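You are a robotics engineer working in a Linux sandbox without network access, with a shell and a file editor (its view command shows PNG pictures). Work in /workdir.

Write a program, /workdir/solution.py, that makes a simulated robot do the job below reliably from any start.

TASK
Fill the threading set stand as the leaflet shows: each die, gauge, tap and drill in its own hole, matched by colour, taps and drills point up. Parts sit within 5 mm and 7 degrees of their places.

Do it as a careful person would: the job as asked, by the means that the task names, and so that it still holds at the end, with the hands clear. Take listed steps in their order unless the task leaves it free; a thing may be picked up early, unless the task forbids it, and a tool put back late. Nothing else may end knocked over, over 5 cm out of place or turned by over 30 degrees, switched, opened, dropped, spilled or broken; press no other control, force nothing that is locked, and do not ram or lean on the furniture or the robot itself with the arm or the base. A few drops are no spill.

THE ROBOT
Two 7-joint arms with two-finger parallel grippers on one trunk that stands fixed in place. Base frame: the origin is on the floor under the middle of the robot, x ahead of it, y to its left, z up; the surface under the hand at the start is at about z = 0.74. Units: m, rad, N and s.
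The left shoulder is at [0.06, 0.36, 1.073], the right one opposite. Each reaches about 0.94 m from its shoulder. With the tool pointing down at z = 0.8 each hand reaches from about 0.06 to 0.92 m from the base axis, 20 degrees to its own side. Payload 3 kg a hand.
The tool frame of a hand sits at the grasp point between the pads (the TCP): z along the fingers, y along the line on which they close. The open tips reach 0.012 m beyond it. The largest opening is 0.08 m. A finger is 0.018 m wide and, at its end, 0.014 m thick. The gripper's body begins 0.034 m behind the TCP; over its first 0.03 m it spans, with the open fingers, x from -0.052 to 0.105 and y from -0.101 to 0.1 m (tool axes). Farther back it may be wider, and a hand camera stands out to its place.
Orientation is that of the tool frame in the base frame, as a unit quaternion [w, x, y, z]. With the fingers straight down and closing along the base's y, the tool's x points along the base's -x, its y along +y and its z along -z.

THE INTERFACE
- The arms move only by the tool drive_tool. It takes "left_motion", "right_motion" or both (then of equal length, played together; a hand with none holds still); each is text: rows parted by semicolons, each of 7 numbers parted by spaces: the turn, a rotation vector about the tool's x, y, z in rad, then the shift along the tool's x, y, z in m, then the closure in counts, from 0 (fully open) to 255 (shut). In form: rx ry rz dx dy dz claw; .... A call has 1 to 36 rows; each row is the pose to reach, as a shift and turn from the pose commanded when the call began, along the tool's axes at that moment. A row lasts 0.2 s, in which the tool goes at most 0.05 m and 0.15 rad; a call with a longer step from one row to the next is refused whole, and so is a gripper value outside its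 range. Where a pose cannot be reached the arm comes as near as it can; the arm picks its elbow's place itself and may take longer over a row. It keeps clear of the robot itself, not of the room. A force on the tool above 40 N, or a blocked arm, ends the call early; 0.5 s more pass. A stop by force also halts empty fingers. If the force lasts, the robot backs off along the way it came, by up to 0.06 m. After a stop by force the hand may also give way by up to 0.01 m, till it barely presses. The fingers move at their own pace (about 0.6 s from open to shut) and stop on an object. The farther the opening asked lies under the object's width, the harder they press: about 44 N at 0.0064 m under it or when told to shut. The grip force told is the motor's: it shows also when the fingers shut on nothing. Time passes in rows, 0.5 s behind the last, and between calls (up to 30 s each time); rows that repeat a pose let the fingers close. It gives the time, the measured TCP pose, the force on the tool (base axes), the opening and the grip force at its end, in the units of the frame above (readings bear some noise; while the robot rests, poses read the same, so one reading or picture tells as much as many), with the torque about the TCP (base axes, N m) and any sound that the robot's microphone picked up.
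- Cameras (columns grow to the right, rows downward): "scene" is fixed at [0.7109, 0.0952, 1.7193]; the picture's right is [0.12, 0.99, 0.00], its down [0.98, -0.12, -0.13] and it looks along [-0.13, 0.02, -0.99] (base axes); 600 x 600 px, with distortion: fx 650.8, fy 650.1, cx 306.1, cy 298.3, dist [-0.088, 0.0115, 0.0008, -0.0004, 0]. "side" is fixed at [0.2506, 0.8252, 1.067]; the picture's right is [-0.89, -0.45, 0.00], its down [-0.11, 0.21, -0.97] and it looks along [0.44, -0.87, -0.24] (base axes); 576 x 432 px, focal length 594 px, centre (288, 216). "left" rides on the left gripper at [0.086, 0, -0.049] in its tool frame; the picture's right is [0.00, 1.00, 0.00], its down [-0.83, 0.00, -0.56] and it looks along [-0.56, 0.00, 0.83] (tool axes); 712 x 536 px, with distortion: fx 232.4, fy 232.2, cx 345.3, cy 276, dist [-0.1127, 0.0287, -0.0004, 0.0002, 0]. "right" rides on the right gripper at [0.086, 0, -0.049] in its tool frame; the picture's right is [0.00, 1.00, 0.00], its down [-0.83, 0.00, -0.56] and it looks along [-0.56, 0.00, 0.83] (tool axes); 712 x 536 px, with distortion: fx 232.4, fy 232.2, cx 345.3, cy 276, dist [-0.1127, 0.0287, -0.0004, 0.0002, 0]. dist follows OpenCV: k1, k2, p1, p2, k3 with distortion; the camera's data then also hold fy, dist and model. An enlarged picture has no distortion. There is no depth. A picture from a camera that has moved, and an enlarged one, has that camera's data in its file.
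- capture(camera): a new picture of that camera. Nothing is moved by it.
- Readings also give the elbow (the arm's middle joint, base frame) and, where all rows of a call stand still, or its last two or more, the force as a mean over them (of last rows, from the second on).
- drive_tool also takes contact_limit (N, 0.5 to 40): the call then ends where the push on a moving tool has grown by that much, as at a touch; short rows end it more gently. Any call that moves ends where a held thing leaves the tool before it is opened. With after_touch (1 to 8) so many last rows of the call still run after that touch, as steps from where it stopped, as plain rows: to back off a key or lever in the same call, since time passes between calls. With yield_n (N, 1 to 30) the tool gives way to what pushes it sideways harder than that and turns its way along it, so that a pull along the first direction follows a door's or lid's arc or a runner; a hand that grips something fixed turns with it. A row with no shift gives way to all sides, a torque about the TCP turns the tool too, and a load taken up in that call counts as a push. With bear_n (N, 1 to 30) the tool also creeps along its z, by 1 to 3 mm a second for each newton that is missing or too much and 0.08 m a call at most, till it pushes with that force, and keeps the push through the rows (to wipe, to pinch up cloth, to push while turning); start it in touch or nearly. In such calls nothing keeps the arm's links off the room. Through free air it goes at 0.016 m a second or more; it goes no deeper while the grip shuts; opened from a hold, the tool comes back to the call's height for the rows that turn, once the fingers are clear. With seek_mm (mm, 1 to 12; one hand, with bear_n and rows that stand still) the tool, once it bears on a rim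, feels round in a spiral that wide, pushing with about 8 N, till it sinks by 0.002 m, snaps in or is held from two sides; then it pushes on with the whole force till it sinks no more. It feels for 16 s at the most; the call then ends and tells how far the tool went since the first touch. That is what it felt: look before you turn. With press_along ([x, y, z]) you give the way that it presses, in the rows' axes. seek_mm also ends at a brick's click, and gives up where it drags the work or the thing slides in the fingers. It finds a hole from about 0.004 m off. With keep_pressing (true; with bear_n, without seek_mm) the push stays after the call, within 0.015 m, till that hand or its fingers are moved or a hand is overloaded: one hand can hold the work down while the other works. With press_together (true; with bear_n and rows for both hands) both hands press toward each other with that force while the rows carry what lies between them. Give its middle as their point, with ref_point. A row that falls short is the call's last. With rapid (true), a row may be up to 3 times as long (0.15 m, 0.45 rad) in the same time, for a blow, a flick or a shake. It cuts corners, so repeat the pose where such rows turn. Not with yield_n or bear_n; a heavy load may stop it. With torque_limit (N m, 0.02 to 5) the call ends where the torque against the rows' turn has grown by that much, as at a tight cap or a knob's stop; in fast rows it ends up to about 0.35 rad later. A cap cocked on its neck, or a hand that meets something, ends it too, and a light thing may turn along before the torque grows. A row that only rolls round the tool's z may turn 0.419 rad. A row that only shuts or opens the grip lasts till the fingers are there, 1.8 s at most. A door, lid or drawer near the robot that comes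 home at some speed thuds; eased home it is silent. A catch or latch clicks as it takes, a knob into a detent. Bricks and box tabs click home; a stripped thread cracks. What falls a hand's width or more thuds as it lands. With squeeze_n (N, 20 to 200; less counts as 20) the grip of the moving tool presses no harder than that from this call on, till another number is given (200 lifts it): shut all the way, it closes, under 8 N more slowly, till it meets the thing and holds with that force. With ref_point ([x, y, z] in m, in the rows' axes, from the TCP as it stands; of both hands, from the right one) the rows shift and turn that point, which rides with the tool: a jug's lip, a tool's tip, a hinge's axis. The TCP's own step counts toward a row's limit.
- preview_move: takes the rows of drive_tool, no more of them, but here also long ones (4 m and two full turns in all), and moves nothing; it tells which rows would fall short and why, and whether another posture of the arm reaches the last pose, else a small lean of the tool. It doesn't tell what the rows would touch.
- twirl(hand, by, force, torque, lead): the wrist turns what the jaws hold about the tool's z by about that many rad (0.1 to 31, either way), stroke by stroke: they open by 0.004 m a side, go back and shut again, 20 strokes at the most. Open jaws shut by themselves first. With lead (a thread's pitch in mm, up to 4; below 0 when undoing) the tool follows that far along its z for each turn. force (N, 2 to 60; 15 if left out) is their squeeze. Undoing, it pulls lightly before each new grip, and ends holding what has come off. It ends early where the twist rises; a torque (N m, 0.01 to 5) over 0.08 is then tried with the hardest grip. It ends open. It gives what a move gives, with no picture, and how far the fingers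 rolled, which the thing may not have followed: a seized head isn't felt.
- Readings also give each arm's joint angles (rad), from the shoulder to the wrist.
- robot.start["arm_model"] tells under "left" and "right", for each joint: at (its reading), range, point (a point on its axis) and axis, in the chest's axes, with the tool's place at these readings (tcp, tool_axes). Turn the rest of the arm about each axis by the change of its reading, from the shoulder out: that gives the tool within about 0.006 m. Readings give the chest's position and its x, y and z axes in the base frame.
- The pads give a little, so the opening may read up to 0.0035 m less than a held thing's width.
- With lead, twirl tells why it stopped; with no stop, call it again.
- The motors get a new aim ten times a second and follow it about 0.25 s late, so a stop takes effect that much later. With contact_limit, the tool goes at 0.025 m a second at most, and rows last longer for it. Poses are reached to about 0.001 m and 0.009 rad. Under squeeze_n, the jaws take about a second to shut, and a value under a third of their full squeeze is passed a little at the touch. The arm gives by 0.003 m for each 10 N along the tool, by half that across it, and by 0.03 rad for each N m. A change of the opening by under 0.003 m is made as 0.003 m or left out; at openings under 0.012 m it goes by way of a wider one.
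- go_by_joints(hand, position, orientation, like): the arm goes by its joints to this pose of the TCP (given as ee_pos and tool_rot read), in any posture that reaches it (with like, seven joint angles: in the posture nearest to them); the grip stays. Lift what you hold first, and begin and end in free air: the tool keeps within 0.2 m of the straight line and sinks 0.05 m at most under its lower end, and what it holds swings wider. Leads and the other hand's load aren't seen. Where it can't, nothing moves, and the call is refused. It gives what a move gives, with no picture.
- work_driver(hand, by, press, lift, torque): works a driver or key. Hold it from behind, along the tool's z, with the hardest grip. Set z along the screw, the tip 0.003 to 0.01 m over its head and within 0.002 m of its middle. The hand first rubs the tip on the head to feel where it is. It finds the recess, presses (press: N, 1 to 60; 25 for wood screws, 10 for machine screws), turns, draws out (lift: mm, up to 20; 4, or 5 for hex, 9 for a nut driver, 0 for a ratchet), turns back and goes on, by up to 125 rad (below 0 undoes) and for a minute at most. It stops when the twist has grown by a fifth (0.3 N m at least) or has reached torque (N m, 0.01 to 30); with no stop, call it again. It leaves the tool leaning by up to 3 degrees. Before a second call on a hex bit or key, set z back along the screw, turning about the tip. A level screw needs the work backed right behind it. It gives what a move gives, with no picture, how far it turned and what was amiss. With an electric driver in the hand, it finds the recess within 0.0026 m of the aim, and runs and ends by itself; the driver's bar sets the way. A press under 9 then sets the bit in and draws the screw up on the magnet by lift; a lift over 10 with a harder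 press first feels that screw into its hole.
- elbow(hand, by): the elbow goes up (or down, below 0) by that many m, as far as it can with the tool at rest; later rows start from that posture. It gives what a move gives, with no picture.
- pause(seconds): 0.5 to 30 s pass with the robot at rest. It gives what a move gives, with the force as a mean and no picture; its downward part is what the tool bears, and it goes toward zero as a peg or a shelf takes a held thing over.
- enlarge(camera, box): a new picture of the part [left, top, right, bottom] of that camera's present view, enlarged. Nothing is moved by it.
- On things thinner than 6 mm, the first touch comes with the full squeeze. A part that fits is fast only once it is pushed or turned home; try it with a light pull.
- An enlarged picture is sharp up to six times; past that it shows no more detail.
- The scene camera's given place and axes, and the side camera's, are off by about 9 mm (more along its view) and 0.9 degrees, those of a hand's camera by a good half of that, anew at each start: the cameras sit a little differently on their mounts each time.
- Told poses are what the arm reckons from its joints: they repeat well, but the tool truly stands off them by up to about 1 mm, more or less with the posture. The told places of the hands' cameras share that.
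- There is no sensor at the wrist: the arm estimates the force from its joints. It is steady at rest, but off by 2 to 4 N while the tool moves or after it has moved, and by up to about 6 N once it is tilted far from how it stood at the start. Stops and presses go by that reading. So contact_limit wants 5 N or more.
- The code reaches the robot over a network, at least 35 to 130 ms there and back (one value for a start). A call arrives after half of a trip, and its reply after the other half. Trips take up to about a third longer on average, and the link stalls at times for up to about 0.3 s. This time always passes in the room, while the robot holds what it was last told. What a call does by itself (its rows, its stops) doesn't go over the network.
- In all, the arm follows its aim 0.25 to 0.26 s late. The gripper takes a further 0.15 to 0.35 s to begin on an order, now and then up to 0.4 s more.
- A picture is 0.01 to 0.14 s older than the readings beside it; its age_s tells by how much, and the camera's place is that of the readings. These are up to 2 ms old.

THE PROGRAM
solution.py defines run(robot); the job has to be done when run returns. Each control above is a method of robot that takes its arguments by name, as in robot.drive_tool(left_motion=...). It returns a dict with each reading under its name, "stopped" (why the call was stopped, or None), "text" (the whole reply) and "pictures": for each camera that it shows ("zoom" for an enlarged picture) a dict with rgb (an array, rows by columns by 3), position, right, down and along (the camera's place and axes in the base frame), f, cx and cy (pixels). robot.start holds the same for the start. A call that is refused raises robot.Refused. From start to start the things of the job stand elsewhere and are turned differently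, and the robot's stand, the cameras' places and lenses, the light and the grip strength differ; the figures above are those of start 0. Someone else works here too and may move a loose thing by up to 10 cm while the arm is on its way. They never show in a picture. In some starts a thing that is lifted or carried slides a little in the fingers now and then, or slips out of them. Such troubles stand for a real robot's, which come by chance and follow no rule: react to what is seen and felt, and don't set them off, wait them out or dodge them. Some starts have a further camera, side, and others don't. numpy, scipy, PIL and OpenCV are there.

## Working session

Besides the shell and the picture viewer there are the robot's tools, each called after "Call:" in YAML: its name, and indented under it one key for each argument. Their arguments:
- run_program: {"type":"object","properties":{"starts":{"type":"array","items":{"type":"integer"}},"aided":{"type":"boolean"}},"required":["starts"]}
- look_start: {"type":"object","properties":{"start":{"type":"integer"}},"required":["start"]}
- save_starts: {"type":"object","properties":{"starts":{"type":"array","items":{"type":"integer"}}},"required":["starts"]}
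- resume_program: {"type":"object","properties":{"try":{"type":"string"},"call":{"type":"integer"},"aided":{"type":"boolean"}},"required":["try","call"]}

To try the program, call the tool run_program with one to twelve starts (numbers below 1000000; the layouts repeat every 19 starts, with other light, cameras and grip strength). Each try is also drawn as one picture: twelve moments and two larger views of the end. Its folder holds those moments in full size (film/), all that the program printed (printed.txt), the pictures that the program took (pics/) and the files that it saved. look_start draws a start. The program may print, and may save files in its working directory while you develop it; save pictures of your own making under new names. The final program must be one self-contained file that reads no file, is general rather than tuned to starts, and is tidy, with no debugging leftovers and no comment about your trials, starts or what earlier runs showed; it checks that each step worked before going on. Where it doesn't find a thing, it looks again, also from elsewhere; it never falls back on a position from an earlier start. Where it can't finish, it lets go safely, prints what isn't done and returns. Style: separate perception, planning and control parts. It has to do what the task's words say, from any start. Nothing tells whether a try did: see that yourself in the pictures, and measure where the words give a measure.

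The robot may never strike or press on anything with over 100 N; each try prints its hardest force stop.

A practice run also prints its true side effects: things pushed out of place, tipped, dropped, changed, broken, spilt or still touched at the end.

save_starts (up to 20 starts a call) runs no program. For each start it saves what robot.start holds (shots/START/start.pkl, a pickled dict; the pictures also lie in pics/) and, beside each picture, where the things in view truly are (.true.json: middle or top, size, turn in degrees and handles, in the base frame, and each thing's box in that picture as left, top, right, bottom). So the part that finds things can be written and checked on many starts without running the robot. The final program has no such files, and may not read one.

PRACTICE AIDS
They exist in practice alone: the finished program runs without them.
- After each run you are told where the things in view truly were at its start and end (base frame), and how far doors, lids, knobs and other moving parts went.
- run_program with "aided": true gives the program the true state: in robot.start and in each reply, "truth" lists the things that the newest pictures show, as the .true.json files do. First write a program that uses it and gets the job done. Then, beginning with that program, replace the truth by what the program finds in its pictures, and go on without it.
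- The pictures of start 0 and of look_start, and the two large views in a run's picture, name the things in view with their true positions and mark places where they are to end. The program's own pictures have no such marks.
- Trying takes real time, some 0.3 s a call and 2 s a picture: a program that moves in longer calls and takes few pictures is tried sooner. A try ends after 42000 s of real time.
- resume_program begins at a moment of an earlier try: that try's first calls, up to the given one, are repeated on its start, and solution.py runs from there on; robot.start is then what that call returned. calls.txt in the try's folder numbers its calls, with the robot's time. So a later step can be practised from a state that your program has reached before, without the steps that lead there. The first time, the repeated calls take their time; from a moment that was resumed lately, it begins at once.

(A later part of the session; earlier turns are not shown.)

```bash
cd /workdir && cat src/3_parts.py
```

```text
# ======================================================================================================
# Perception: the parts
# ======================================================================================================

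SURE, ENOUGH = 0.62, 0.45  # scores of sightings


def in_sight(view, part, pose, floor):
    """The part's faces and outline as the view's camera sees them, without what lies under the floor."""
    faces, outline = part.mesh.seen_from(pose.inverse()(view.pose.p))
    return [tuple(column[pose(group[0])[:, 2] > floor] for column in group) for group in (faces, outline)]


def likeness(view, part, pose, floor, shifts, slack=0.7 * MM):
    """How well (0..1) the view agrees with the part at this pose under each shift; NaN where it does not show."""
    (centres, finish), outline = in_sight(view, part, pose, floor)
    middle = pose([0, 0, part.paint_height])
    scale = view.pixels_per_metre(middle)
    if scale < 0.8 / MM or not len(centres):
        return np.full(len(shifts), np.nan)
    moved = (view.project(middle + shifts) - view.project(middle))[:, None]
    spots = view.project(pose(centres)) + moved
    pixels, normals, _ = across(view, pose, outline)
    pixels, side = pixels + moved, normals * max(slack * scale, 1.3)
    painted, lined, bare = finish == PAINT, outline[3] == PAINT, np.isin(outline[3], (STEEL, BRASS))
    metal = "brass" if part.kind == "tap" else "steel"

    def share(where, value):
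        inside = view.inside(where)
        return (np.clip(value, 0, 1) * inside).sum(1), inside.sum(1)

    fill, rim, shine, flank = (
        share(spots[:, painted], view.sample(part.colour, spots[:, painted]) / 1.2),
        share(pixels[:, lined], contrast_across(view, part.colour, pixels[:, lined], side[lined]) / 0.9),
        share(spots[:, ~painted], view.sample(metal, spots[:, ~painted]) / 0.8),
        share(pixels[:, bare], contrast_across(view, None, pixels[:, bare], side[bare]) / 0.35))
    paint = sum(total / (count + 1) for total, count in (fill, rim)) / 2
    body = sum(weight * (total + 4 * paint) / (count + 4) for weight, (total, count) in ((0.65, shine), (0.35, flank)))
    weight = 0.15 if part.kind == "gauge" else 0.5
    shows = view.inside(view.project(middle + shifts), border=5)
    return np.where(shows, paint ** (1 - weight) * body ** weight, np.nan)


def best_shift(views, part, pose, floor, shifts, slack=0.7 * MM):
    """The shifted pose that the views agree with best, and how well. Half of the views may be blocked."""
    scores = -np.sort(-np.array([likeness(view, part, pose, floor, shifts, slack) for view in views]), 0)
    count = np.maximum(np.ceil(np.sum(~np.isnan(scores), 0) / 2), min(len(views), 2))
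    mean = np.sum(np.nan_to_num(scores) * (np.arange(len(views))[:, None] < count), 0) / count
    return pose.shifted(shifts[mean.argmax()]), mean.max()


def part_edges(view, part, pose, floor, reach):
    """Edges of the paint, and the less sure ones of bare metal."""
    outline = in_sight(view, part, pose, floor)[1]
    painted = outline[3] == PAINT
    return (Edges(view, pose, [column[painted] for column in outline], part.colour, reach, 0.3),
            Edges(view, pose, [column[~painted] for column in outline], None, reach, 0.08))


def fit_part(views, part, prior, sigma, floor=0.0, pivot=0.0, start=None, reaches=(2, 1.2, 0.7, 0.4), blur=0.0):
    """The pose that fits the edges. sigma is the prior's spread along and about the part's own axes at the pivot."""
    frame = prior @ Pose(p=UP * pivot)

    def pose_at(x):
        return frame @ Pose().nudged(x) @ Pose(p=-UP * pivot)

    step = np.zeros(6) if start is None else Pose().step_to(frame.inverse() @ start @ Pose(p=UP * pivot))
    for reach in reaches:
        groups = []
        for view in views:
            noise = np.hypot(0.6, np.hypot(reach * MM / 4, blur) * view.pixels_per_metre(prior.p))
            paint, metal = part_edges(view, part, pose_at(step), floor, reach * MM)
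            groups += [(paint, noise), (metal, 3 * noise)]
        step, _ = robust_solve(
            lambda x: np.concatenate([edges.residuals(pose_at(x)) / noise for edges, noise in groups]), step, sigma, 3)
    return pose_at(step)


class Sighting:
    """Where a part is: its pose, the level under which it is hidden in a hole, how well the pictures agree,
    and the part whose hole in the stand it sits in, if any."""

    def __init__(self, pose, floor, score=1.0, hole_of=None):
        self.pose, self.floor, self.score, self.hole_of = pose, floor, score, hole_of

    @property
    def upright(self):
        return self.pose.axis[2] > 0.9

    @property
    def sure(self):
        return self.score >= (SURE if self.upright else 0.75)

    @property
    def depth(self):
        return max(self.floor - self.pose.p[2], 0)


def seat_in(stand, owner):
    """Where a part is that sits in the owner's hole."""
    return Sighting(Pose(p=stand(owner.hole) + UP * (STAND_Z - RING_Z - owner.hole_depth)), STAND_Z, hole_of=owner)


def square(half, step):
    steps = np.arange(-half, half + step / 2, step)
    return grid(steps, steps, [0])


def refine(views, part, guess, sigma, half=2 * MM, blur=0.0):
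    """A sighting near a guessed one: the best shift (and a gauge's best spin), then the fit to the edges."""
    spins = np.radians([0, 15, 30, -15] if part.kind == "gauge" else [0])
    pose = guess.pose
    if half > 3 * MM:
        pose, _ = best_shift(views, part, pose, guess.floor, square(half, 1.5 * MM), 1.5 * MM)
    pose, _ = max((best_shift(views, part, pose @ Pose(about_up(spin)), guess.floor, square(1.5 * MM, 0.5 * MM))
                   for spin in spins), key=lambda found: found[1])
    sigma = list(sigma) + [0.3 if part.kind == "gauge" else 1e-4]
    pose = fit_part(views, part, pose, sigma, guess.floor, part.paint_height, reaches=(1.5, 1, 0.6, 0.4), blur=blur)
    return Sighting(pose, guess.floor, best_shift(views, part, pose, guess.floor, np.zeros((1, 3)))[1])


def fit_in_hole(views, part, seat):
    """A sighting at a hole of the stand, where a slender part may lean and a die may be caught on the rim."""
    middle = seat.pose.p + UP * seat.depth / 2
    slack = seat.hole_of.foot_radius - part.foot_radius + 0.5 * MM
    axes = [about_up(angle)[:, 0] for angle in np.radians(np.arange(0, 360, 45))]
    if part.kind == "die":
        guesses = [Pose(turn(axis * seat.depth / 2 / part.foot_radius), middle + np.cross(UP, axis) * 1.5 * MM)
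                   for axis in axes]
    else:
        guesses = [seat.pose.swung(axis * 1.6 * slack / seat.depth, middle) for axis in axes]
    pose, score = max((best_shift(views, part, guess, seat.floor, square(1 * MM, 1 * MM), 1 * MM)
                       for guess in [seat.pose] + guesses), key=lambda found: found[1])
    if score < 0.3:
        return Sighting(pose, seat.floor, score)
    seen = refine(views, part, Sighting(pose, seat.floor), [0.5 * MM, 0.5 * MM, 0.1 * MM, 0.02, 0.02], blur=0.3 * MM)
    return judged(part, seen, seat)


def judged(part, seen, seat):
    """The sighting, marked as one in that hole if it is."""
    slack = seat.hole_of.foot_radius - part.foot_radius + 0.5 * MM
    may_lean = np.radians(3.5) + (0 if part.kind == "die" else 2 * slack / seat.depth)
    off = seen.pose(UP * seat.depth / 2) - seat.pose(UP * seat.depth / 2)
    if seen.score >= ENOUGH and np.linalg.norm(off) < 3 * MM + slack and seen.pose.lean < may_lean:
        return Sighting(seen.pose, seat.floor, seen.score, seat.hole_of)
    return seen


class Search:
    """Looks for parts in a set of views, within a rectangle of the table."""

    STEP = 1.5 * MM

    def __init__(self, views, low, high, stand, leaflet, found=(), refuted=()):
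        self.views, self.stand, self.leaflet, self.found, self.refuted = views, stand, leaflet, dict(found), refuted
        self.xs, self.ys = (np.arange(a, b, self.STEP) for a, b in zip(low, high))
        self._flat = {}

    def flat(self, name, z):
        """The mean of a colour map over the views, laid flat at height z."""
        z = round(z / (2 * MM)) * 2 * MM
        if (name, z) not in self._flat:
            size = (len(self.ys), len(self.xs))
            total, count = np.zeros(size[::-1], np.float32), np.zeros(size[::-1], np.float32)
            for view in self.views:
                if view.dist.any():
                    continue
                origin = np.array([self.xs[0], self.ys[0], z]) - view.pose.p
                lens = np.array([[view.focal[0], 0, view.centre[0]], [0, view.focal[1], view.centre[1]], [0, 0, 1]])
                matrix = lens @ view.pose.R.T @ np.column_stack([[0, self.STEP, 0], [self.STEP, 0, 0], origin])
                laid = cv2.warpPerspective(view.map(name), matrix, size, flags=cv2.INTER_LINEAR | cv2.WARP_INVERSE_MAP,
                                           borderValue=-3e4) * np.float32(1e-3)
                depth = (matrix[2, 0] * np.arange(size[0]) + matrix[2, 2])[None] + matrix[2, 1] * np.arange(size[1])[:, None]
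                shows = (laid >= 0) & (depth > 0) & (depth < view.focal[0] * MM)
                total += np.minimum(laid, 2) * shows
                count += shows
            self._flat[name, z] = total / np.maximum(count, 2)
        return self._flat[name, z]

    def spots(self, response, least, count):
        """Places (x, y) of a response's highest peaks."""
        response = cv2.GaussianBlur(response, (0, 0), 1)
        i, j = np.nonzero((response >= cv2.dilate(response, np.ones((15, 15)))) & (response > least))
        order = np.argsort(-response[i, j])[:count]
        return np.c_[self.xs[i[order]], self.ys[j[order]]]

    def paint_spots(self, colour, heights, count):
        paint = np.min([self.flat(colour, z) for z in heights], 0)
        return self.spots(cv2.morphologyEx(paint, cv2.MORPH_TOPHAT, np.ones((21, 21))), 0.35, count)

    def upright_guesses(self, part, floor, sunk):
        foot = floor - sunk
        if part.kind == "die":
            distance = np.hypot(*np.mgrid[-24:25, -24:25]) * self.STEP / part.foot_radius
            face, around = np.abs(distance - 0.82) < 0.13, np.abs(distance - 1.25) < 0.17
            kernel = (face / face.sum() - around / around.sum()).astype(np.float32)
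            spots = self.spots(cv2.filter2D(self.flat("steel", foot + part.length), -1, kernel), 0.2, 5)
        else:
            offsets = (-16 * MM, 0, 16 * MM) if part.kind == "gauge" else (0,)
            spots = self.paint_spots(part.colour, [foot + part.paint_height + offset for offset in offsets], 8)
        return [Sighting(Pose(p=[x, y, foot]), floor) for x, y in spots]

    def showing(self, point):
        """The few views that show a point most sharply."""
        views = [view for view in self.views if view.inside(view.project(point), border=8)]
        return sorted(views, key=lambda view: -view.pixels_per_metre(point))[:7]

    def best_of(self, part, guesses, sigma):
        rough = []
        for guess in guesses:
            views = self.showing(guess.pose([0, 0, part.paint_height]))
            if len(views) >= 2 and self.free(part, guess):
                shifts = square(3 * MM, 1.5 * MM) if guess.floor else grid(*[np.arange(-4, 4.1, 2) * MM] * 3)
                pose, score = best_shift(views, part, guess.pose, guess.floor, shifts, 1.2 * MM)
                rough.append((score, views, Sighting(pose, guess.floor)))
        rough.sort(key=lambda found: -found[0])
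        found = [refine(views, part, guess, sigma, blur=0.3 * MM) for score, views, guess in rough[:3] if score > 0.3]
        found = [seen for seen in found if seen.score >= 0.7 or not self.refuted_at(part, seen)]
        return max(found, key=lambda sighting: sighting.score, default=Sighting(None, None, 0.0))

    def standing(self, part):
        supports = [(RACK_Z, part.rack_depth)] + [(TABLE_Z, 0)] * (part.kind in ("die", "gauge"))
        return [guess for floor, sunk in supports for guess in self.upright_guesses(part, floor, sunk)]

    def fallen(self, part):
        """Guesses for a part that lies or leans anywhere."""
        levels = TABLE_Z + np.arange(4, 64, 4) * MM
        paint = np.array([cv2.GaussianBlur(self.flat(part.colour, z), (0, 0), 1.5) for z in levels])
        seeds = []
        for x, y in self.spots(cv2.morphologyEx(paint.max(0), cv2.MORPH_TOPHAT, np.ones((21, 21))), 0.35, 40):
            column = paint[:, np.abs(self.xs - x).argmin(), np.abs(self.ys - y).argmin()]
            high = column > 0.95 * column.max()
            seeds.append(np.array([x, y, levels[high].mean()]))
        seeds = [seed for seed in seeds if self.unexplained(seed)][:8]
        if part.kind != "die":
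            return [guess for seed in seeds for guess in self.directions(part, seed)]
        flat = [guess for floor in (TABLE_Z, TABLE_Z + 14 * MM, RACK_Z, STAND_Z, STAND_Z + 6 * MM)
                for guess in self.upright_guesses(part, floor, 0)]
        on_edge = [lying_pose(np.array([np.cos(a), np.sin(a), 0]), seed, part.paint_height)
                   for seed in seeds[:3] for a in np.radians(np.arange(0, 180, 15))]
        return [Sighting(pose, 0.0) for pose in [guess.pose for guess in flat] + on_edge]

    def directions(self, part, seed):
        """The best ways that a slender part can run through a spot of its paint."""
        yaw, pitch = grid(np.radians(np.arange(0, 360, 3)), np.radians(np.arange(-45, 80, 5))).T
        axes = np.c_[np.cos(yaw) * np.cos(pitch), np.sin(yaw) * np.cos(pitch), np.sin(pitch)]
        views = self.showing(seed)[:5]
        heights = np.linspace(2 * MM, part.length - 2 * MM, 16)
        painted = heights > 21 * MM if part.kind == "gauge" else np.abs(heights - part.paint_height) < 5 * MM
        metal = "brass" if part.kind == "tap" else "steel"
        found = []
        for at in part.paint_height + np.arange(-20, 21, 5) * MM if part.kind == "gauge" else [part.paint_height]:
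            points = seed + axes[:, None] * (heights - at)[:, None]
            points = points[possible := points[..., 2].min(1) > TABLE_Z - 2 * MM]
            score = np.zeros(len(points))
            for view in views:
                side = unit(np.cross(axes[possible][:, None], points - view.pose.p)) * (part.head_radius + 3 * MM)
                for name, which in ((part.colour, painted), (metal, ~painted)):
                    on, left, right = (np.minimum(view.sample(name, view.project((points + k * side)[:, which])), 1)
                                       for k in (0, -1, 1))
                    score += (on - 0.35 * (left + right)).sum(1)
            for _ in range(2 * bool(len(points))):
                axis = axes[possible][score.argmax()]
                found.append((score.max(), axis, at))
                score[axes[possible] @ axis > 0.9] = -np.inf
        found.sort(key=lambda entry: -entry[0])
        return [Sighting(lying_pose(axis, seed, at), 0.0) for _, axis, at in found[:3]]

    def unexplained(self, point):
        """Is this neither on a part already found, nor on a ring of the stand, nor on the leaflet?"""
        local = self.stand.inverse()(point)
        on_ring = any(abs(np.linalg.norm((local - part.hole)[:2]) - part.ring_radius + MM) < 3 * MM
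                      for part in PARTS) and abs(local[2]) < 2.5 * MM
        on_part = any(np.min(np.linalg.norm(points - point, axis=1) - radii) < 2 * MM
                      for points, radii in (part.spine(seen.pose) for part, seen in self.found.items()))
        return not on_ring and not on_part and self.leaflet.inverse()(point)[0] < 5 * MM

    def at_its_hole(self, part):
        seat = seat_in(self.stand, part)
        views = self.showing(seat.pose(UP * part.paint_height))
        return fit_in_hole(views, part, seat) if len(views) >= 2 else Sighting(None, None, 0.0)

    def find(self, expected):
        """Sightings of all parts that can be found; expected maps each part to a list of places to try first."""
        firm, loose = [2 * MM, 2 * MM, 0.2 * MM, 0.002, 0.002], [4 * MM] * 3 + [0.15, 0.15]

        def as_expected(part):
            hole = seat_in(self.stand, part).pose.p
            if any(np.linalg.norm(guess.pose.p - hole) < 12 * MM for guess in expected[part]):
                return self.at_its_hole(part)
            return self.best_of(part, expected[part], firm)

        def anywhere(part):
            guesses = expected[part] + self.standing(part) + self.fallen(part)
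            return max(self.best_of(part, guesses, loose), self.at_its_hole(part), key=lambda seen: seen.score)

        for look, least in ((as_expected, SURE), (lambda part: self.best_of(part, self.standing(part), firm), SURE),
                            (anywhere, ENOUGH)):
            sightings = {part: look(part) for part in PARTS if part not in self.found}
            for part, seen in sorted(sightings.items(), key=lambda entry: -entry[1].score):
                if seen.score >= least and self.free(part, seen):
                    self.found[part] = judged(part, seen, seat_in(self.stand, part))
        return self.found

    def refuted_at(self, part, sighting):
        """Has a close look shown that the part is not at this place?"""
        middle = sighting.pose(UP * part.paint_height)
        return any(other is part and np.linalg.norm(point - middle) < 12 * MM for other, point in self.refuted)

    def free(self, part, sighting):
        """Is this place not taken by another part?"""
        middle = sighting.pose(UP * part.paint_height)
        return all(np.min(np.linalg.norm(other.spine(seen.pose)[0] - middle, axis=1)) > 6 * MM
                   and (other.colour != part.colour
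                        or np.linalg.norm(seen.pose(UP * other.paint_height) - middle) > 12 * MM)
                   for other, seen in self.found.items())


def lying_pose(axis, point, height):
    """The frame of a part with this axis and a level y, whose point at that height over its foot is given."""
    y = unit(np.cross(UP, axis))
    return Pose(np.column_stack([np.cross(y, axis), y, axis]), point - axis * height)


def between_pads(pose, tool):
    """A part's pose once the pads have drawn it into their middle plane; its y is then the tool's."""
    y = tool.R[:, 1]
    axis = unit(pose.axis - y * (pose.axis @ y))
    height = pose.inverse()(tool.p)[2]
    grip = pose(UP * height)
    return Pose(np.column_stack([np.cross(y, axis), y, axis]), grip - y * ((grip - tool.p) @ y) - axis * height)


def fit_held(views, part, prior, tool, floor=0.0, slide=3 * MM):
    """A held part's pose and score. Within the pads' middle plane it may have slid by about so much, and swung."""
    grip = prior.inverse()(tool.p)[2]
    shifts = grid(np.arange(-1, 1.1, 1) * MM, [0], np.arange(-5, 2.1, 0.33) * slide) @ prior.R.T
    start, _ = best_shift(views[:1], part, prior, floor, shifts, 1.0 * MM)
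    sigma = [0.7 * MM, 0.7 * MM, slide, 0.01, 0.005 + 5 * slide, 0.05 if part.kind == "gauge" else 1e-4]
    pose = fit_part(views, part, prior, sigma, floor, grip, start, blur=0.05 * MM)
    return pose, best_shift(views[:1], part, pose, floor, np.zeros((1, 3)))[1]


def search_held(views, part, prior, tool, floor=0.0):
    """The same for a part that may sit quite differently between the pads."""
    grip = prior(UP * prior.inverse()(tool.p)[2])
    shifts = grid(np.arange(-6, 6.1, 1.5) * MM, [0], np.arange(-12, 12.1, 1.5) * MM) @ tool.R.T
    spins = np.radians([0, 15, 30, -15] if part.kind == "gauge" else [0])
    swings = [0, 0.04, -0.04, 0.09, -0.09, 0.15, -0.15, 0.23, -0.23, 0.33, -0.33]
    rough = [best_shift(views[:1], part, prior.swung(tool.R[:, 1] * swing, grip) @ Pose(about_up(spin)), floor, shifts,
                        1.2 * MM) for swing in swings for spin in spins]
    rough.sort(key=lambda found: -found[1])
    return max((fit_held(views, part, pose, tool, floor, 2 * MM) for pose, _ in rough[:4]), key=lambda found: found[1])
```

```bash
cd /workdir && cat src/4_plan.py src/5_control.py
```

```text
# ======================================================================================================
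# Planning
# ======================================================================================================

SIDE = dict(left=1, right=-1)
SHOULDER = {hand: np.array([0.06, 0.36 * side, 1.073]) for hand, side in SIDE.items()}
CAMERA_IN_TOOL = np.array([86, 0, -49]) * MM
POINTING_DOWN = np.diag([-1.0, 1.0, -1.0])


def tool_pose(position, yaw=0.0, tilt=0.0):
    """The fingers point down and close level. At yaw zero the camera is on the robot's side; tilt raises it."""
    return Pose(about_up(yaw) @ POINTING_DOWN @ turn([0, tilt, 0]), position)


def bearing(hand, position):
    reach = position - SHOULDER[hand]
    return np.arctan2(reach[..., 1], reach[..., 0])


def wrist_roll(hand, tool):
    """The tool's yaw as the wrist has to make it, counted from the middle of the wrist's range."""
    yaw = np.arctan2(-tool.R[0, 1], tool.R[1, 1])
    return wrap(yaw - bearing(hand, tool.p) + SIDE[hand] * np.pi / 4)


def way_between(hand, begin, end, stride, swing=0.13):
    """Poses along the straight line, turning the way round that the wrist's range allows."""
    spin = wrist_roll(hand, end) - wrist_roll(hand, begin) + bearing(hand, end.p) - bearing(hand, begin.p)
    rest = Rotation.from_matrix(begin.R.T @ about_up(-spin) @ end.R).as_rotvec()
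    count = max(np.linalg.norm(end.p - begin.p) / stride, np.hypot(spin, np.linalg.norm(rest)) / swing)
    fractions = np.linspace(0, 1, max(int(np.ceil(count)), 1) + 1)[1:]
    return [Pose(about_up(spin * t) @ begin.R @ turn(rest * t), begin.p + t * (end.p - begin.p)) for t in fractions]


def hand_points(opening):
    """Points on the hand's underside in the tool frame, and which of them are on the fingers."""
    pad = opening / MM / 2
    finger = np.concatenate([grid([-x, 0, x], np.linspace(pad + inner, pad + outer, 3), [z]) for x, inner, outer, z in
                             ((7, 0, 14, 13), (9, 0, 15, 11), (10, 0, 18, -6), (12, 4, 23, -15), (13, 8, 27, -23))])
    across_hand, across_camera = np.linspace(-101, 101, 25), [-15, -5, 5, 15]
    circle = np.array([[np.cos(a), np.sin(a), 0] for a in np.radians(np.arange(0, 360, 10))])
    body = [grid([-14, -5, 5, 14], across_hand, [-34]), grid([-23, 23], across_hand, [-46, -100]),
            grid([-52, -42, -32], across_camera, [-44]), grid([-52], across_camera, [-62, -81])]
    body += [grid([x], across_camera, [z]) for x, z in ((87, -45), (93, -52), (99, -60), (105, -67), (78, -51), (69, -58),
                                                        (60, -66), (50, -72), (40, -80), (95, -74), (86, -80))]
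    body += [circle * radius + UP * z for radius, z in ((38, -98), (50, -100), (62, -112), (62, -150), (62, -200))]
    points = np.concatenate([finger, finger * [1, -1, 1]] + body) * MM
    return points, np.arange(len(points)) < 2 * len(finger)


class Bench:
    """What is known of the table: the stand, the leaflet, the racks, other clutter and where each part is."""

    def __init__(self, stand, leaflet):
        self.stand, self.leaflet = stand, leaflet
        self.clutter = self.racks = np.zeros(MAP_POINTS.shape[:2], bool)
        self.parts, self.slots = {}, []

    def seated(self, part):
        return part in self.parts and self.parts[part].hole_of is part

    def move_stand(self, stand):
        """Note the stand's new place; what sits in it has gone along."""
        for seen in self.parts.values():
            if seen.floor == STAND_Z:
                seen.pose = stand @ self.stand.inverse() @ seen.pose
        self.stand = stand

    def obstacles(self, without=None, parts=None):
        return Obstacles(self, without, self.parts if parts is None else parts)


class Obstacles:
    """Height maps of everything but one part: a tight one that must be kept, and two roomier ones that should be."""

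    def __init__(self, bench, without, parts):
        known = np.clip(TABLE_Z + LEAFLET_SLOPE * bench.leaflet.inverse()(MAP_POINTS)[..., 0], TABLE_Z, LEAFLET_TOP)
        known = np.maximum(known, np.maximum(bench.racks * RACK_Z, covered_by_stand(bench.stand) * STAND_Z))
        known = known.astype(np.float32)
        clutter = bench.clutter & (cv2.dilate(bench.racks.astype(np.uint8), disc(22 * MM)) == 0)
        clutter = (clutter & ~covered_by_stand(bench.stand, 20 * MM)).astype(np.uint8)
        for part, seen in parts.items():
            points, radii = part.spine(seen.pose)
            rise = np.sqrt(max(1 - seen.pose.axis[2] ** 2, 0))
            for point, radius in zip(points, radii):
                i, j = cell_of(point)
                if part is without:
                    cv2.circle(clutter, (int(j), int(i)), int((radius + 28 * MM) / CELL), 0, -1)
                    continue
                shape = disc(radius)
                reach = len(shape) // 2
                patch = known[max(i - reach, 0):i + reach + 1, max(j - reach, 0):j + reach + 1]
                if patch.shape == shape.shape:
                    np.maximum(patch, shape * np.float32(point[2] + radius * rise), out=patch)
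        self.tight = cv2.dilate(np.maximum(known, clutter * np.float32(TABLE_Z + 30 * MM)), disc(4 * MM))
        doubtful = np.maximum(known, clutter * np.float32(TABLE_Z + 70 * MM))
        self.roomy = [cv2.dilate(doubtful, disc(margin)) for margin in (10 * MM, 20 * MM)]


def wrist_centres(hand, R, p):
    """Where the wrist is when the arm stretches towards these tool poses."""
    z = R[..., 2]
    flange = p - 0.207 * z
    back = SHOULDER[hand] - flange
    return flange + 0.088 * unit(back - np.sum(back * z, -1, keepdims=True) * z)


def stretch(hand, R, p):
    """How far the wrist is short of the arm's full reach."""
    return 0.7194 - np.linalg.norm(wrist_centres(hand, R, p) - SHOULDER[hand], axis=-1)


def stacked(poses):
    return np.array([pose.R for pose in poses]), np.array([pose.p for pose in poses])


def in_room(hand, R, p, points):
    """Points of the tool frame at each pose, followed by a few under the wrist."""
    under = np.array([[0, 0, -70], [50, 0, -50], [-50, 0, -50], [0, 50, -50], [0, -50, -50]]) * MM
    return np.concatenate([points @ R.transpose(0, 2, 1) + p[:, None], wrist_centres(hand, R, p)[:, None] + under], 1)


def pose_costs(hand, R, p, opening, obstacles):
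    """How awkward each tool pose is for reach, wrist and room; infinite where it cannot be had."""
    spare = np.minimum(stretch(hand, R, p), stretch(hand, R, p + UP * 0.08))
    roll = np.abs(wrap(np.arctan2(-R[:, 0, 1], R[:, 1, 1]) - bearing(hand, p) + SIDE[hand] * np.pi / 4))
    cost = np.full(len(p), np.inf)
    good = (spare > 6 * MM) & (spare < 0.46) & (roll < 2.65) & (R[:, 2, 2] < -0.5)
    if good.any():
        points, fingers = hand_points(opening)
        points = in_room(hand, R[good], p[good], points)
        fingers = np.r_[fingers, np.zeros(points.shape[1] - len(fingers), bool)]
        cells, z = cell_of(points), points[..., 2]
        clear = np.all(z - obstacles.tight[cells] > np.where(fingers, 0.5 * MM, 3 * MM), 1)
        crowding = sum(weight * ramp(z - roomy[cells], np.where(fingers, 0, 10 * MM), -5 * MM).max(1)
                       for weight, roomy in zip((2.0, 0.7), obstacles.roomy))
        awkward = (2 * ramp(spare[good], 50 * MM, 10 * MM) ** 2 + ramp(roll[good], 2.2, 2.65) + 0.08 * roll[good]
                   + 0.5 * ramp(-SIDE[hand] * p[good, 1], 0.0, 0.25))
        cost[good] = np.where(clear, crowding + awkward, np.inf)
    return cost


def spun(pose, centre, angles):
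    """The pose turned about the vertical through centre by each angle, as stacked rotations and origins."""
    turns = turn(np.outer(angles, UP))
    return turns @ pose.R, turns @ (pose.p - centre) + centre


SPINS = np.radians(np.arange(0, 360, 5))


def opening_for(part):
    return 2 * float(part.radius_at(part.length)) + 11 * MM


def tip_drop(tilt):
    """How far the fingers' lowest corner lies under the TCP."""
    return max(13 * np.cos(tilt) + 7 * abs(np.sin(tilt)), 11 * np.cos(tilt) + 9 * abs(np.sin(tilt))) * MM


def grasps(part, seen):
    """Families of grasps as (extra cost, tool poses); within a family the part sits alike in the hand."""
    families = []
    if seen.upright:
        spins = np.radians(np.arange(0, 360, 60)) if part.kind == "gauge" else SPINS
        lean = part.foot_radius * np.sin(seen.pose.lean)
        for tilt in np.radians([0, 10, 20, 30, 40, 50, -10, -20, -30, -40, -50]):
            if part.kind != "die":
                heights = [(part.length - 20 * MM, 0), (part.length - 11 * MM, 0.5)]
            elif abs(tilt) < 0.6:
                heights = [(max(0.3 * part.length - 4 * MM * abs(tilt), 2.2 * MM, lean / 2) + tip_drop(tilt), 0)]
            else:
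                heights = []
            for height, extra in heights:
                local = tool_pose(UP * height, 0, tilt)
                eye = local(CAMERA_IN_TOOL) + UP * (60 * MM - part.paint_height)
                extra += 9 * ramp(-eye[0] / eye[2], 0.3, 0.15) * (part.kind in ("tap", "drill"))
                families.append((extra + 2.5 * abs(tilt) + max(-tilt, 0),
                                 [seen.pose @ Pose(about_up(spin)) @ local for spin in spins]))
        return families
    heading = np.arctan2(seen.pose.axis[1], seen.pose.axis[0])
    options = [(heading + flip, 0.0, share * part.length, abs(share - 0.55))
               for flip in (0, np.pi) for share in (0.55, 0.4, 0.7, 0.25, 0.85)]
    options += [(heading, np.radians(tilt), max(part.length - back, part.length / 2), abs(tilt - 45) / 20)
                for tilt in (45, 38, 30) for back in (16 * MM, 26 * MM)]
    for yaw, tilt, height, extra in options:
        on_axis = seen.pose(UP * height)
        radius = float(part.radius_at(height)) * (0.866 if part.kind == "gauge" else 1)
        rise = max(tip_drop(tilt) - radius + 1.3 * MM, 0)
        families.append((1 + extra, [tool_pose(on_axis + UP * rise, yaw, tilt)]))
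    return families


def tools_for(held, goal):
    """Stacked tool poses that put a part at the goal, given the part's pose in the tool frame."""
    target = goal.pose
    if not goal.upright:
        above, back = target.R.T @ UP, -held.R[2]
        target = target @ Pose(about_up(np.arctan2(above[1], above[0]) - np.arctan2(back[1], back[0])))
    tool = target @ held.inverse()
    points, fingers = hand_points(0.03)
    tool = tool.shifted(UP * np.clip(max(goal.floor, TABLE_Z) + MM - tool(points[fingers])[:, 2].min(), 0, 16 * MM))
    return spun(tool, target.p, SPINS if goal.upright else [0.0])


class Leg:
    """One pick and put by one hand: the two tool poses, and the goal as a sighting to be."""

    def __init__(self, cost, hand, pick, put, goal):
        self.cost, self.hand, self.pick, self.put, self.goal = cost, hand, pick, put, goal


def legs(part, seen, goal, obstacles):
    """The ways to bring a part from where it is to the goal in one go, best first."""
    found = []
    for extra, picks in grasps(part, seen):
        R, p = stacked(picks)
        for hand in HANDS:
            pick_costs = pose_costs(hand, R, p, opening_for(part), obstacles)
            if not np.isfinite(pick_costs.min()):
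                continue
            put_R, put_p = tools_for(picks[pick_costs.argmin()].inverse() @ seen.pose, goal)
            put_costs = pose_costs(hand, put_R, put_p, opening_for(part) - 3 * MM, obstacles)
            if np.isfinite(put_costs.min()):
                put = Pose(put_R[put_costs.argmin()], put_p[put_costs.argmin()])
                found.append(Leg(extra + pick_costs.min() + put_costs.min(), hand, picks[pick_costs.argmin()], put, goal))
    return sorted(found, key=lambda leg: leg.cost)


def clear_spot(bench, obstacles, hand):
    """The roomiest place on the bare table within easy reach of both hands, rather on this hand's side."""
    room = cv2.distanceTransform((obstacles.roomy[0] <= TABLE_Z + MM).astype(np.uint8), cv2.DIST_L2, 5) * CELL
    far = np.linalg.norm(MAP_POINTS - [0.48, 0.1 * SIDE[hand], TABLE_Z], axis=-1)
    return MAP_POINTS.reshape(-1, 3)[np.argmax(np.minimum(room, 0.13) - 0.4 * far)]


def stopovers(bench, part, seen, obstacles, parts):
    """Upright and lying places where a part can be set down on the way, to be taken anew."""
    spot = clear_spot(bench, obstacles, "left" if seen.pose.p[1] > 0 else "right")
    taken = [other.pose.p for other in parts.values()]
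    upright = [seat_in(bench.stand, other) for other in PARTS
               if other is not part and "die" not in (part.kind, other.kind)
               and 0 <= other.foot_radius - part.foot_radius < 2.1 * MM
               and all(np.linalg.norm((bench.stand(other.hole) - foot)[:2]) > 8 * MM for foot in taken)]
    if part.foot_radius > 0.07 * part.length:
        upright.append(Sighting(Pose(p=spot), TABLE_Z))
    lying = [Sighting(lying_pose(about_up(angle)[:, 0], spot + UP * part.head_radius, 0.7 * part.length), 0.0)
             for angle in np.radians(np.arange(0, 360, 45)) if part.kind != "die" or not seen.upright]
    return upright, lying


def plan(bench, part, parts=None, stopover=True):
    """First legs of the ways to get a part into its hole, best first, each with the cost of the whole way."""
    parts = bench.parts if parts is None else parts
    seen, obstacles, home = parts[part], bench.obstacles(part, parts), seat_in(bench.stand, part)
    direct = legs(part, seen, home, obstacles)
    if not stopover or direct and direct[0].cost < 7:
        return direct
    upright, lying = stopovers(bench, part, seen, obstacles, parts)

    def by_way_of(start, onward):
        found = []
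        for goal, rest in onward:
            for leg in legs(part, start, goal, obstacles)[:3]:
                leg.cost += rest + (4 if goal.upright or not start.upright else 8)
                found.append(leg)
        return found

    def with_cost(goals, ways):
        costs = [min([leg.cost for leg in ways(goal)], default=np.inf) for goal in goals]
        return sorted([entry for entry in zip(goals, costs) if np.isfinite(entry[1])], key=lambda entry: entry[1])

    upright = with_cost(upright, lambda place: legs(part, place, home, obstacles))
    lying = with_cost(lying, lambda place: legs(part, place, home, obstacles) + by_way_of(place, upright[:3]))
    return sorted(direct + by_way_of(seen, upright + lying), key=lambda leg: leg.cost)


def best_order(bench, parts):
    """The order in which these parts stand least in each other's way; those that need a free hole come early."""
    costs = {}

    def cost(part, before):
        if (part, before) not in costs:
            places = {**bench.parts, **{other: seat_in(bench.stand, other) for other in before}}
            direct = plan(bench, part, places, stopover=False)
            costs[part, before] = direct[0].cost if direct else 12 + 3 * len(before)
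        return costs[part, before]

    return list(min(itertools.permutations(parts),
                    key=lambda order: sum(cost(part, frozenset(order[:k])) for k, part in enumerate(order))))


def route(hand, begin, end, opening, obstacles, load=(), lowest=0.0):
    """Waypoints up, across at the lowest level with room to spare, and down; load is points carried by the tool."""
    points = np.r_[hand_points(opening)[0], np.reshape(load, (-1, 3))]
    halfway = way_between(hand, begin, end, np.linalg.norm(end.p - begin.p) / 1.9 + 1e-9, 9)[0]
    options = []
    for pull in (0.0, 0.05, 0.1, 0.2):
        corners = [begin] + [halfway.shifted([-pull, 0, 0])] * (pull > 0) + [end]
        R, p = stacked([begin] + [pose for a, b in zip(corners, corners[1:]) for pose in way_between(hand, a, b, 8 * MM, 0.07)])
        swept = in_room(hand, R, p, points)
        z = max((obstacles.roomy[0][cell_of(swept)] - swept[..., 2] + p[:, 2:]).max() + 12 * MM, lowest)
        short = max(5 * MM - stretch(hand, R, np.c_[p[:, :2], np.maximum(p[:, 2], z)]).min(), 0)
        options.append((z + 0.4 * pull + 20 * short, [pose.shifted(UP * max(z - pose.p[2], 0)) for pose in corners]))
    return min(options, key=lambda option: option[0])[1] + [end]


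def viewpoints(hand, stand):
    """Four poses from which a hand's camera sees the stand and its own side of it in different directions."""
    side = SIDE[hand]
    return [within_reach(hand, [stand.p[0] + ahead, stand.p[1] + side * aside, z], side * yaw, tilt)
            for yaw, tilt, ahead, aside, z in ((-1.2, 0, -0.05, 0.22, 1.0), (-0.3, -0.3, -0.15, 0.14, 0.98),
                                               (0, 0.5, 0, 0.1, 1.0), (1.0, 0, -0.1, -0.03, 1.0))]


def viewpoints_over(hand, point):
    """Three poses from which a hand's camera sees a point on the table closely."""
    poses = []
    for yaw in SIDE[hand] * np.array([-1.3, -0.2, 0.9]):
        back = about_up(yaw) @ [-0.07, 0, 0]
        poses.append(within_reach(hand, [point[0] + back[0], point[1] + back[1], 0.96], yaw, 0))
    return poses


def within_reach(hand, position, yaw, tilt):
    """The tool pose, drawn in towards the shoulder as far as easy reach needs."""
    out = (position - SHOULDER[hand]) * [1, 1, 0]
    return tool_pose(position - unit(out) * max(np.linalg.norm(out) - 0.78 + 0.2 * max(tilt, 0), 0), yaw, tilt)


# ======================================================================================================
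# Control
# ======================================================================================================

FREE_Z = TABLE_Z + 0.2  # over the tallest part


def claw_for(width):
    return int(np.clip(round(255 * (1 - width / 0.08)), 0, 255))


class Camera:
    """Takes pictures with one of the robot's cameras, corrected by what has been learnt of its mount and colours."""

    def __init__(self, robot, name):
        self.robot, self.name = robot, name
        self.error, self.cast = Pose(), np.zeros(3)

    def view(self, picture):
        return View(picture, self.error, self.cast)

    def whole(self):
        return self.view(self.robot.capture(camera=self.name)["pictures"][self.name])

    def enlarged(self, middle, half):
        box = [int(round(v)) for v in np.r_[middle - half, middle + half]]
        return self.view(self.robot.enlarge(camera=self.name, box=box)["pictures"]["zoom"])

    def close(self, whole, points):
        """An enlarged picture of the points, or the whole picture where they do not show or fill most of it."""
        pixels = whole.project(points)
        pixels = pixels[whole.inside(pixels, border=-60)]
        if not len(pixels):
            return whole
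        low, high = pixels.min(0), pixels.max(0)
        half = whole.size / 2 * max(np.max((high - low) / whole.size), 1 / 6)
        if half[0] > 0.45 * whole.size[0]:
            return whole
        return self.enlarged(np.clip((low + high) / 2, half, whole.size - half), half)

    def tiles(self, whole, points, zoom=2.5):
        """Enlarged pictures that between them show nearly all of the points."""
        pixels = whole.project(points)
        pixels = pixels[whole.inside(pixels)]
        half = whole.size / zoom / 2
        middles = grid(*[np.linspace(h, size - h, 13) for h, size in zip(half, whole.size)])
        covers = np.all(np.abs(pixels - middles[:, None]) < 0.92 * half, -1)
        views = []
        while covers.sum(1).max() > 0.03 * len(pixels):
            best = covers.sum(1).argmax()
            views.append(self.enlarged(middles[best], half))
            covers = covers[:, ~covers[best]]
        return views


class Arm:
    """One arm with its gripper and camera. It keeps track of the commanded pose, from which rows count."""

    def __init__(self, robot, hand):
        self.robot, self.hand, self.camera = robot, hand, Camera(robot, hand)
        self.reading = robot.start
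        self.aim = self.measured
        self.claw = claw_for(self.opening)

    @property
    def measured(self):
        w, x, y, z = self.reading[self.hand + "_tool_rot"]
        return Pose(Rotation.from_quat([x, y, z, w]).as_matrix(), self.reading[self.hand + "_ee_pos"])

    @property
    def opening(self):
        return self.reading[self.hand + "_opening"]

    @property
    def force(self):  # DEV
        return np.array(self.reading[self.hand + "_wrist_force"], float)  # DEV

    def _rows(self, poses):
        """The poses as rows; their turns run on past half a turn without a jump."""
        back, rows, before = self.aim.inverse(), [], np.zeros(3)
        for step in (back @ pose for pose in poses):
            vector = Rotation.from_matrix(step.R).as_rotvec()
            before = min((vector, vector - 2 * np.pi * unit(vector)), key=lambda other: np.linalg.norm(other - before))
            rows.append(" ".join(f"{value:.6f}" for value in np.r_[before, step.p]) + f" {self.claw}")
        return {self.hand + "_motion": ";".join(rows)}

    def _drive(self, poses, **options):
        """Run rows through the poses; true if the tool got to the last one."""
        for first in range(0, len(poses), 22):
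            chunk = poses[first:first + 22]
            begin = self.aim
            try:
                self.reading = self.robot.drive_tool(**self._rows(chunk), **options)
            except self.robot.Refused:
                return False
            stopped = self.reading["stopped"]
            miss = chunk[-1].step_to(self.measured)
            if not stopped and np.linalg.norm(miss[:3]) < 8 * MM and np.linalg.norm(miss[3:]) < 0.06:
                self.aim = chunk[-1]
                continue
            if "row's line" in (stopped or ""):
                line = unit(chunk[-1].p - begin.p)
                self.aim = begin.shifted(line * ((self.measured.p - begin.p) @ line))
            else:
                log("STOPPED", self.hand, miss * 1000, stopped)  # DEV
                self.aim = self.measured
            return False
        return True

    def go(self, *waypoints, stride=40 * MM):
        """Move through the waypoints, slowing at each so that it is met closely; true if the tool got there."""
        poses, begin = [], self.aim
        for end in waypoints:
            way = [begin] + way_between(self.hand, begin, end, stride)
            last = way[-2].step_to(end)
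            size = max(np.linalg.norm(last[:3]) / (4 * MM), np.linalg.norm(last[3:]) / 0.025)
            if size > 0.01:
                poses += way[1:-1] + [end.nudged(-last / max(size, 1))] * int(size > 1.5) + [end]
                begin = end
        return not poses or self._drive(poses + [begin])

    def rise_clear(self):
        """Go straight up until the whole hand is over the tallest part."""
        lowest = self.aim(hand_points(0.08)[0])[:, 2].min()
        return self.go(self.aim.shifted(UP * max(FREE_Z - lowest, 0)))

    def swing_to(self, pose, like):
        """Go by the joints, through free air, into the posture nearest to these joint angles."""
        x, y, z, w = Rotation.from_matrix(pose.R).as_quat()
        try:
            self.reading = self.robot.go_by_joints(hand=self.hand, position=pose.p.tolist(),
                                                   orientation=[w, x, y, z], like=like)
        except self.robot.Refused:
            return False
        self.aim = self.measured
        return not self.reading["stopped"]

    def feel(self, by, limit=7.0):
        """Shift gently until something is touched; gives how far the tool went."""
        begin = self.aim
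        self._drive(way_between(self.hand, begin, begin.shifted(by), 4 * MM), contact_limit=limit)
        return (self.aim.p - begin.p) @ unit(by)

    def set_opening(self, width):
        self.claw = claw_for(width)
        self._drive([self.aim])

    def can_follow(self, *waypoints):
        poses, begin = [], self.aim
        for end in waypoints:
            poses += way_between(self.hand, begin, end, 0.3, 0.9)
            begin = end
        try:
            return "fall short" not in self.robot.preview_move(**self._rows(poses))["text"]
        except self.robot.Refused:
            return False
```

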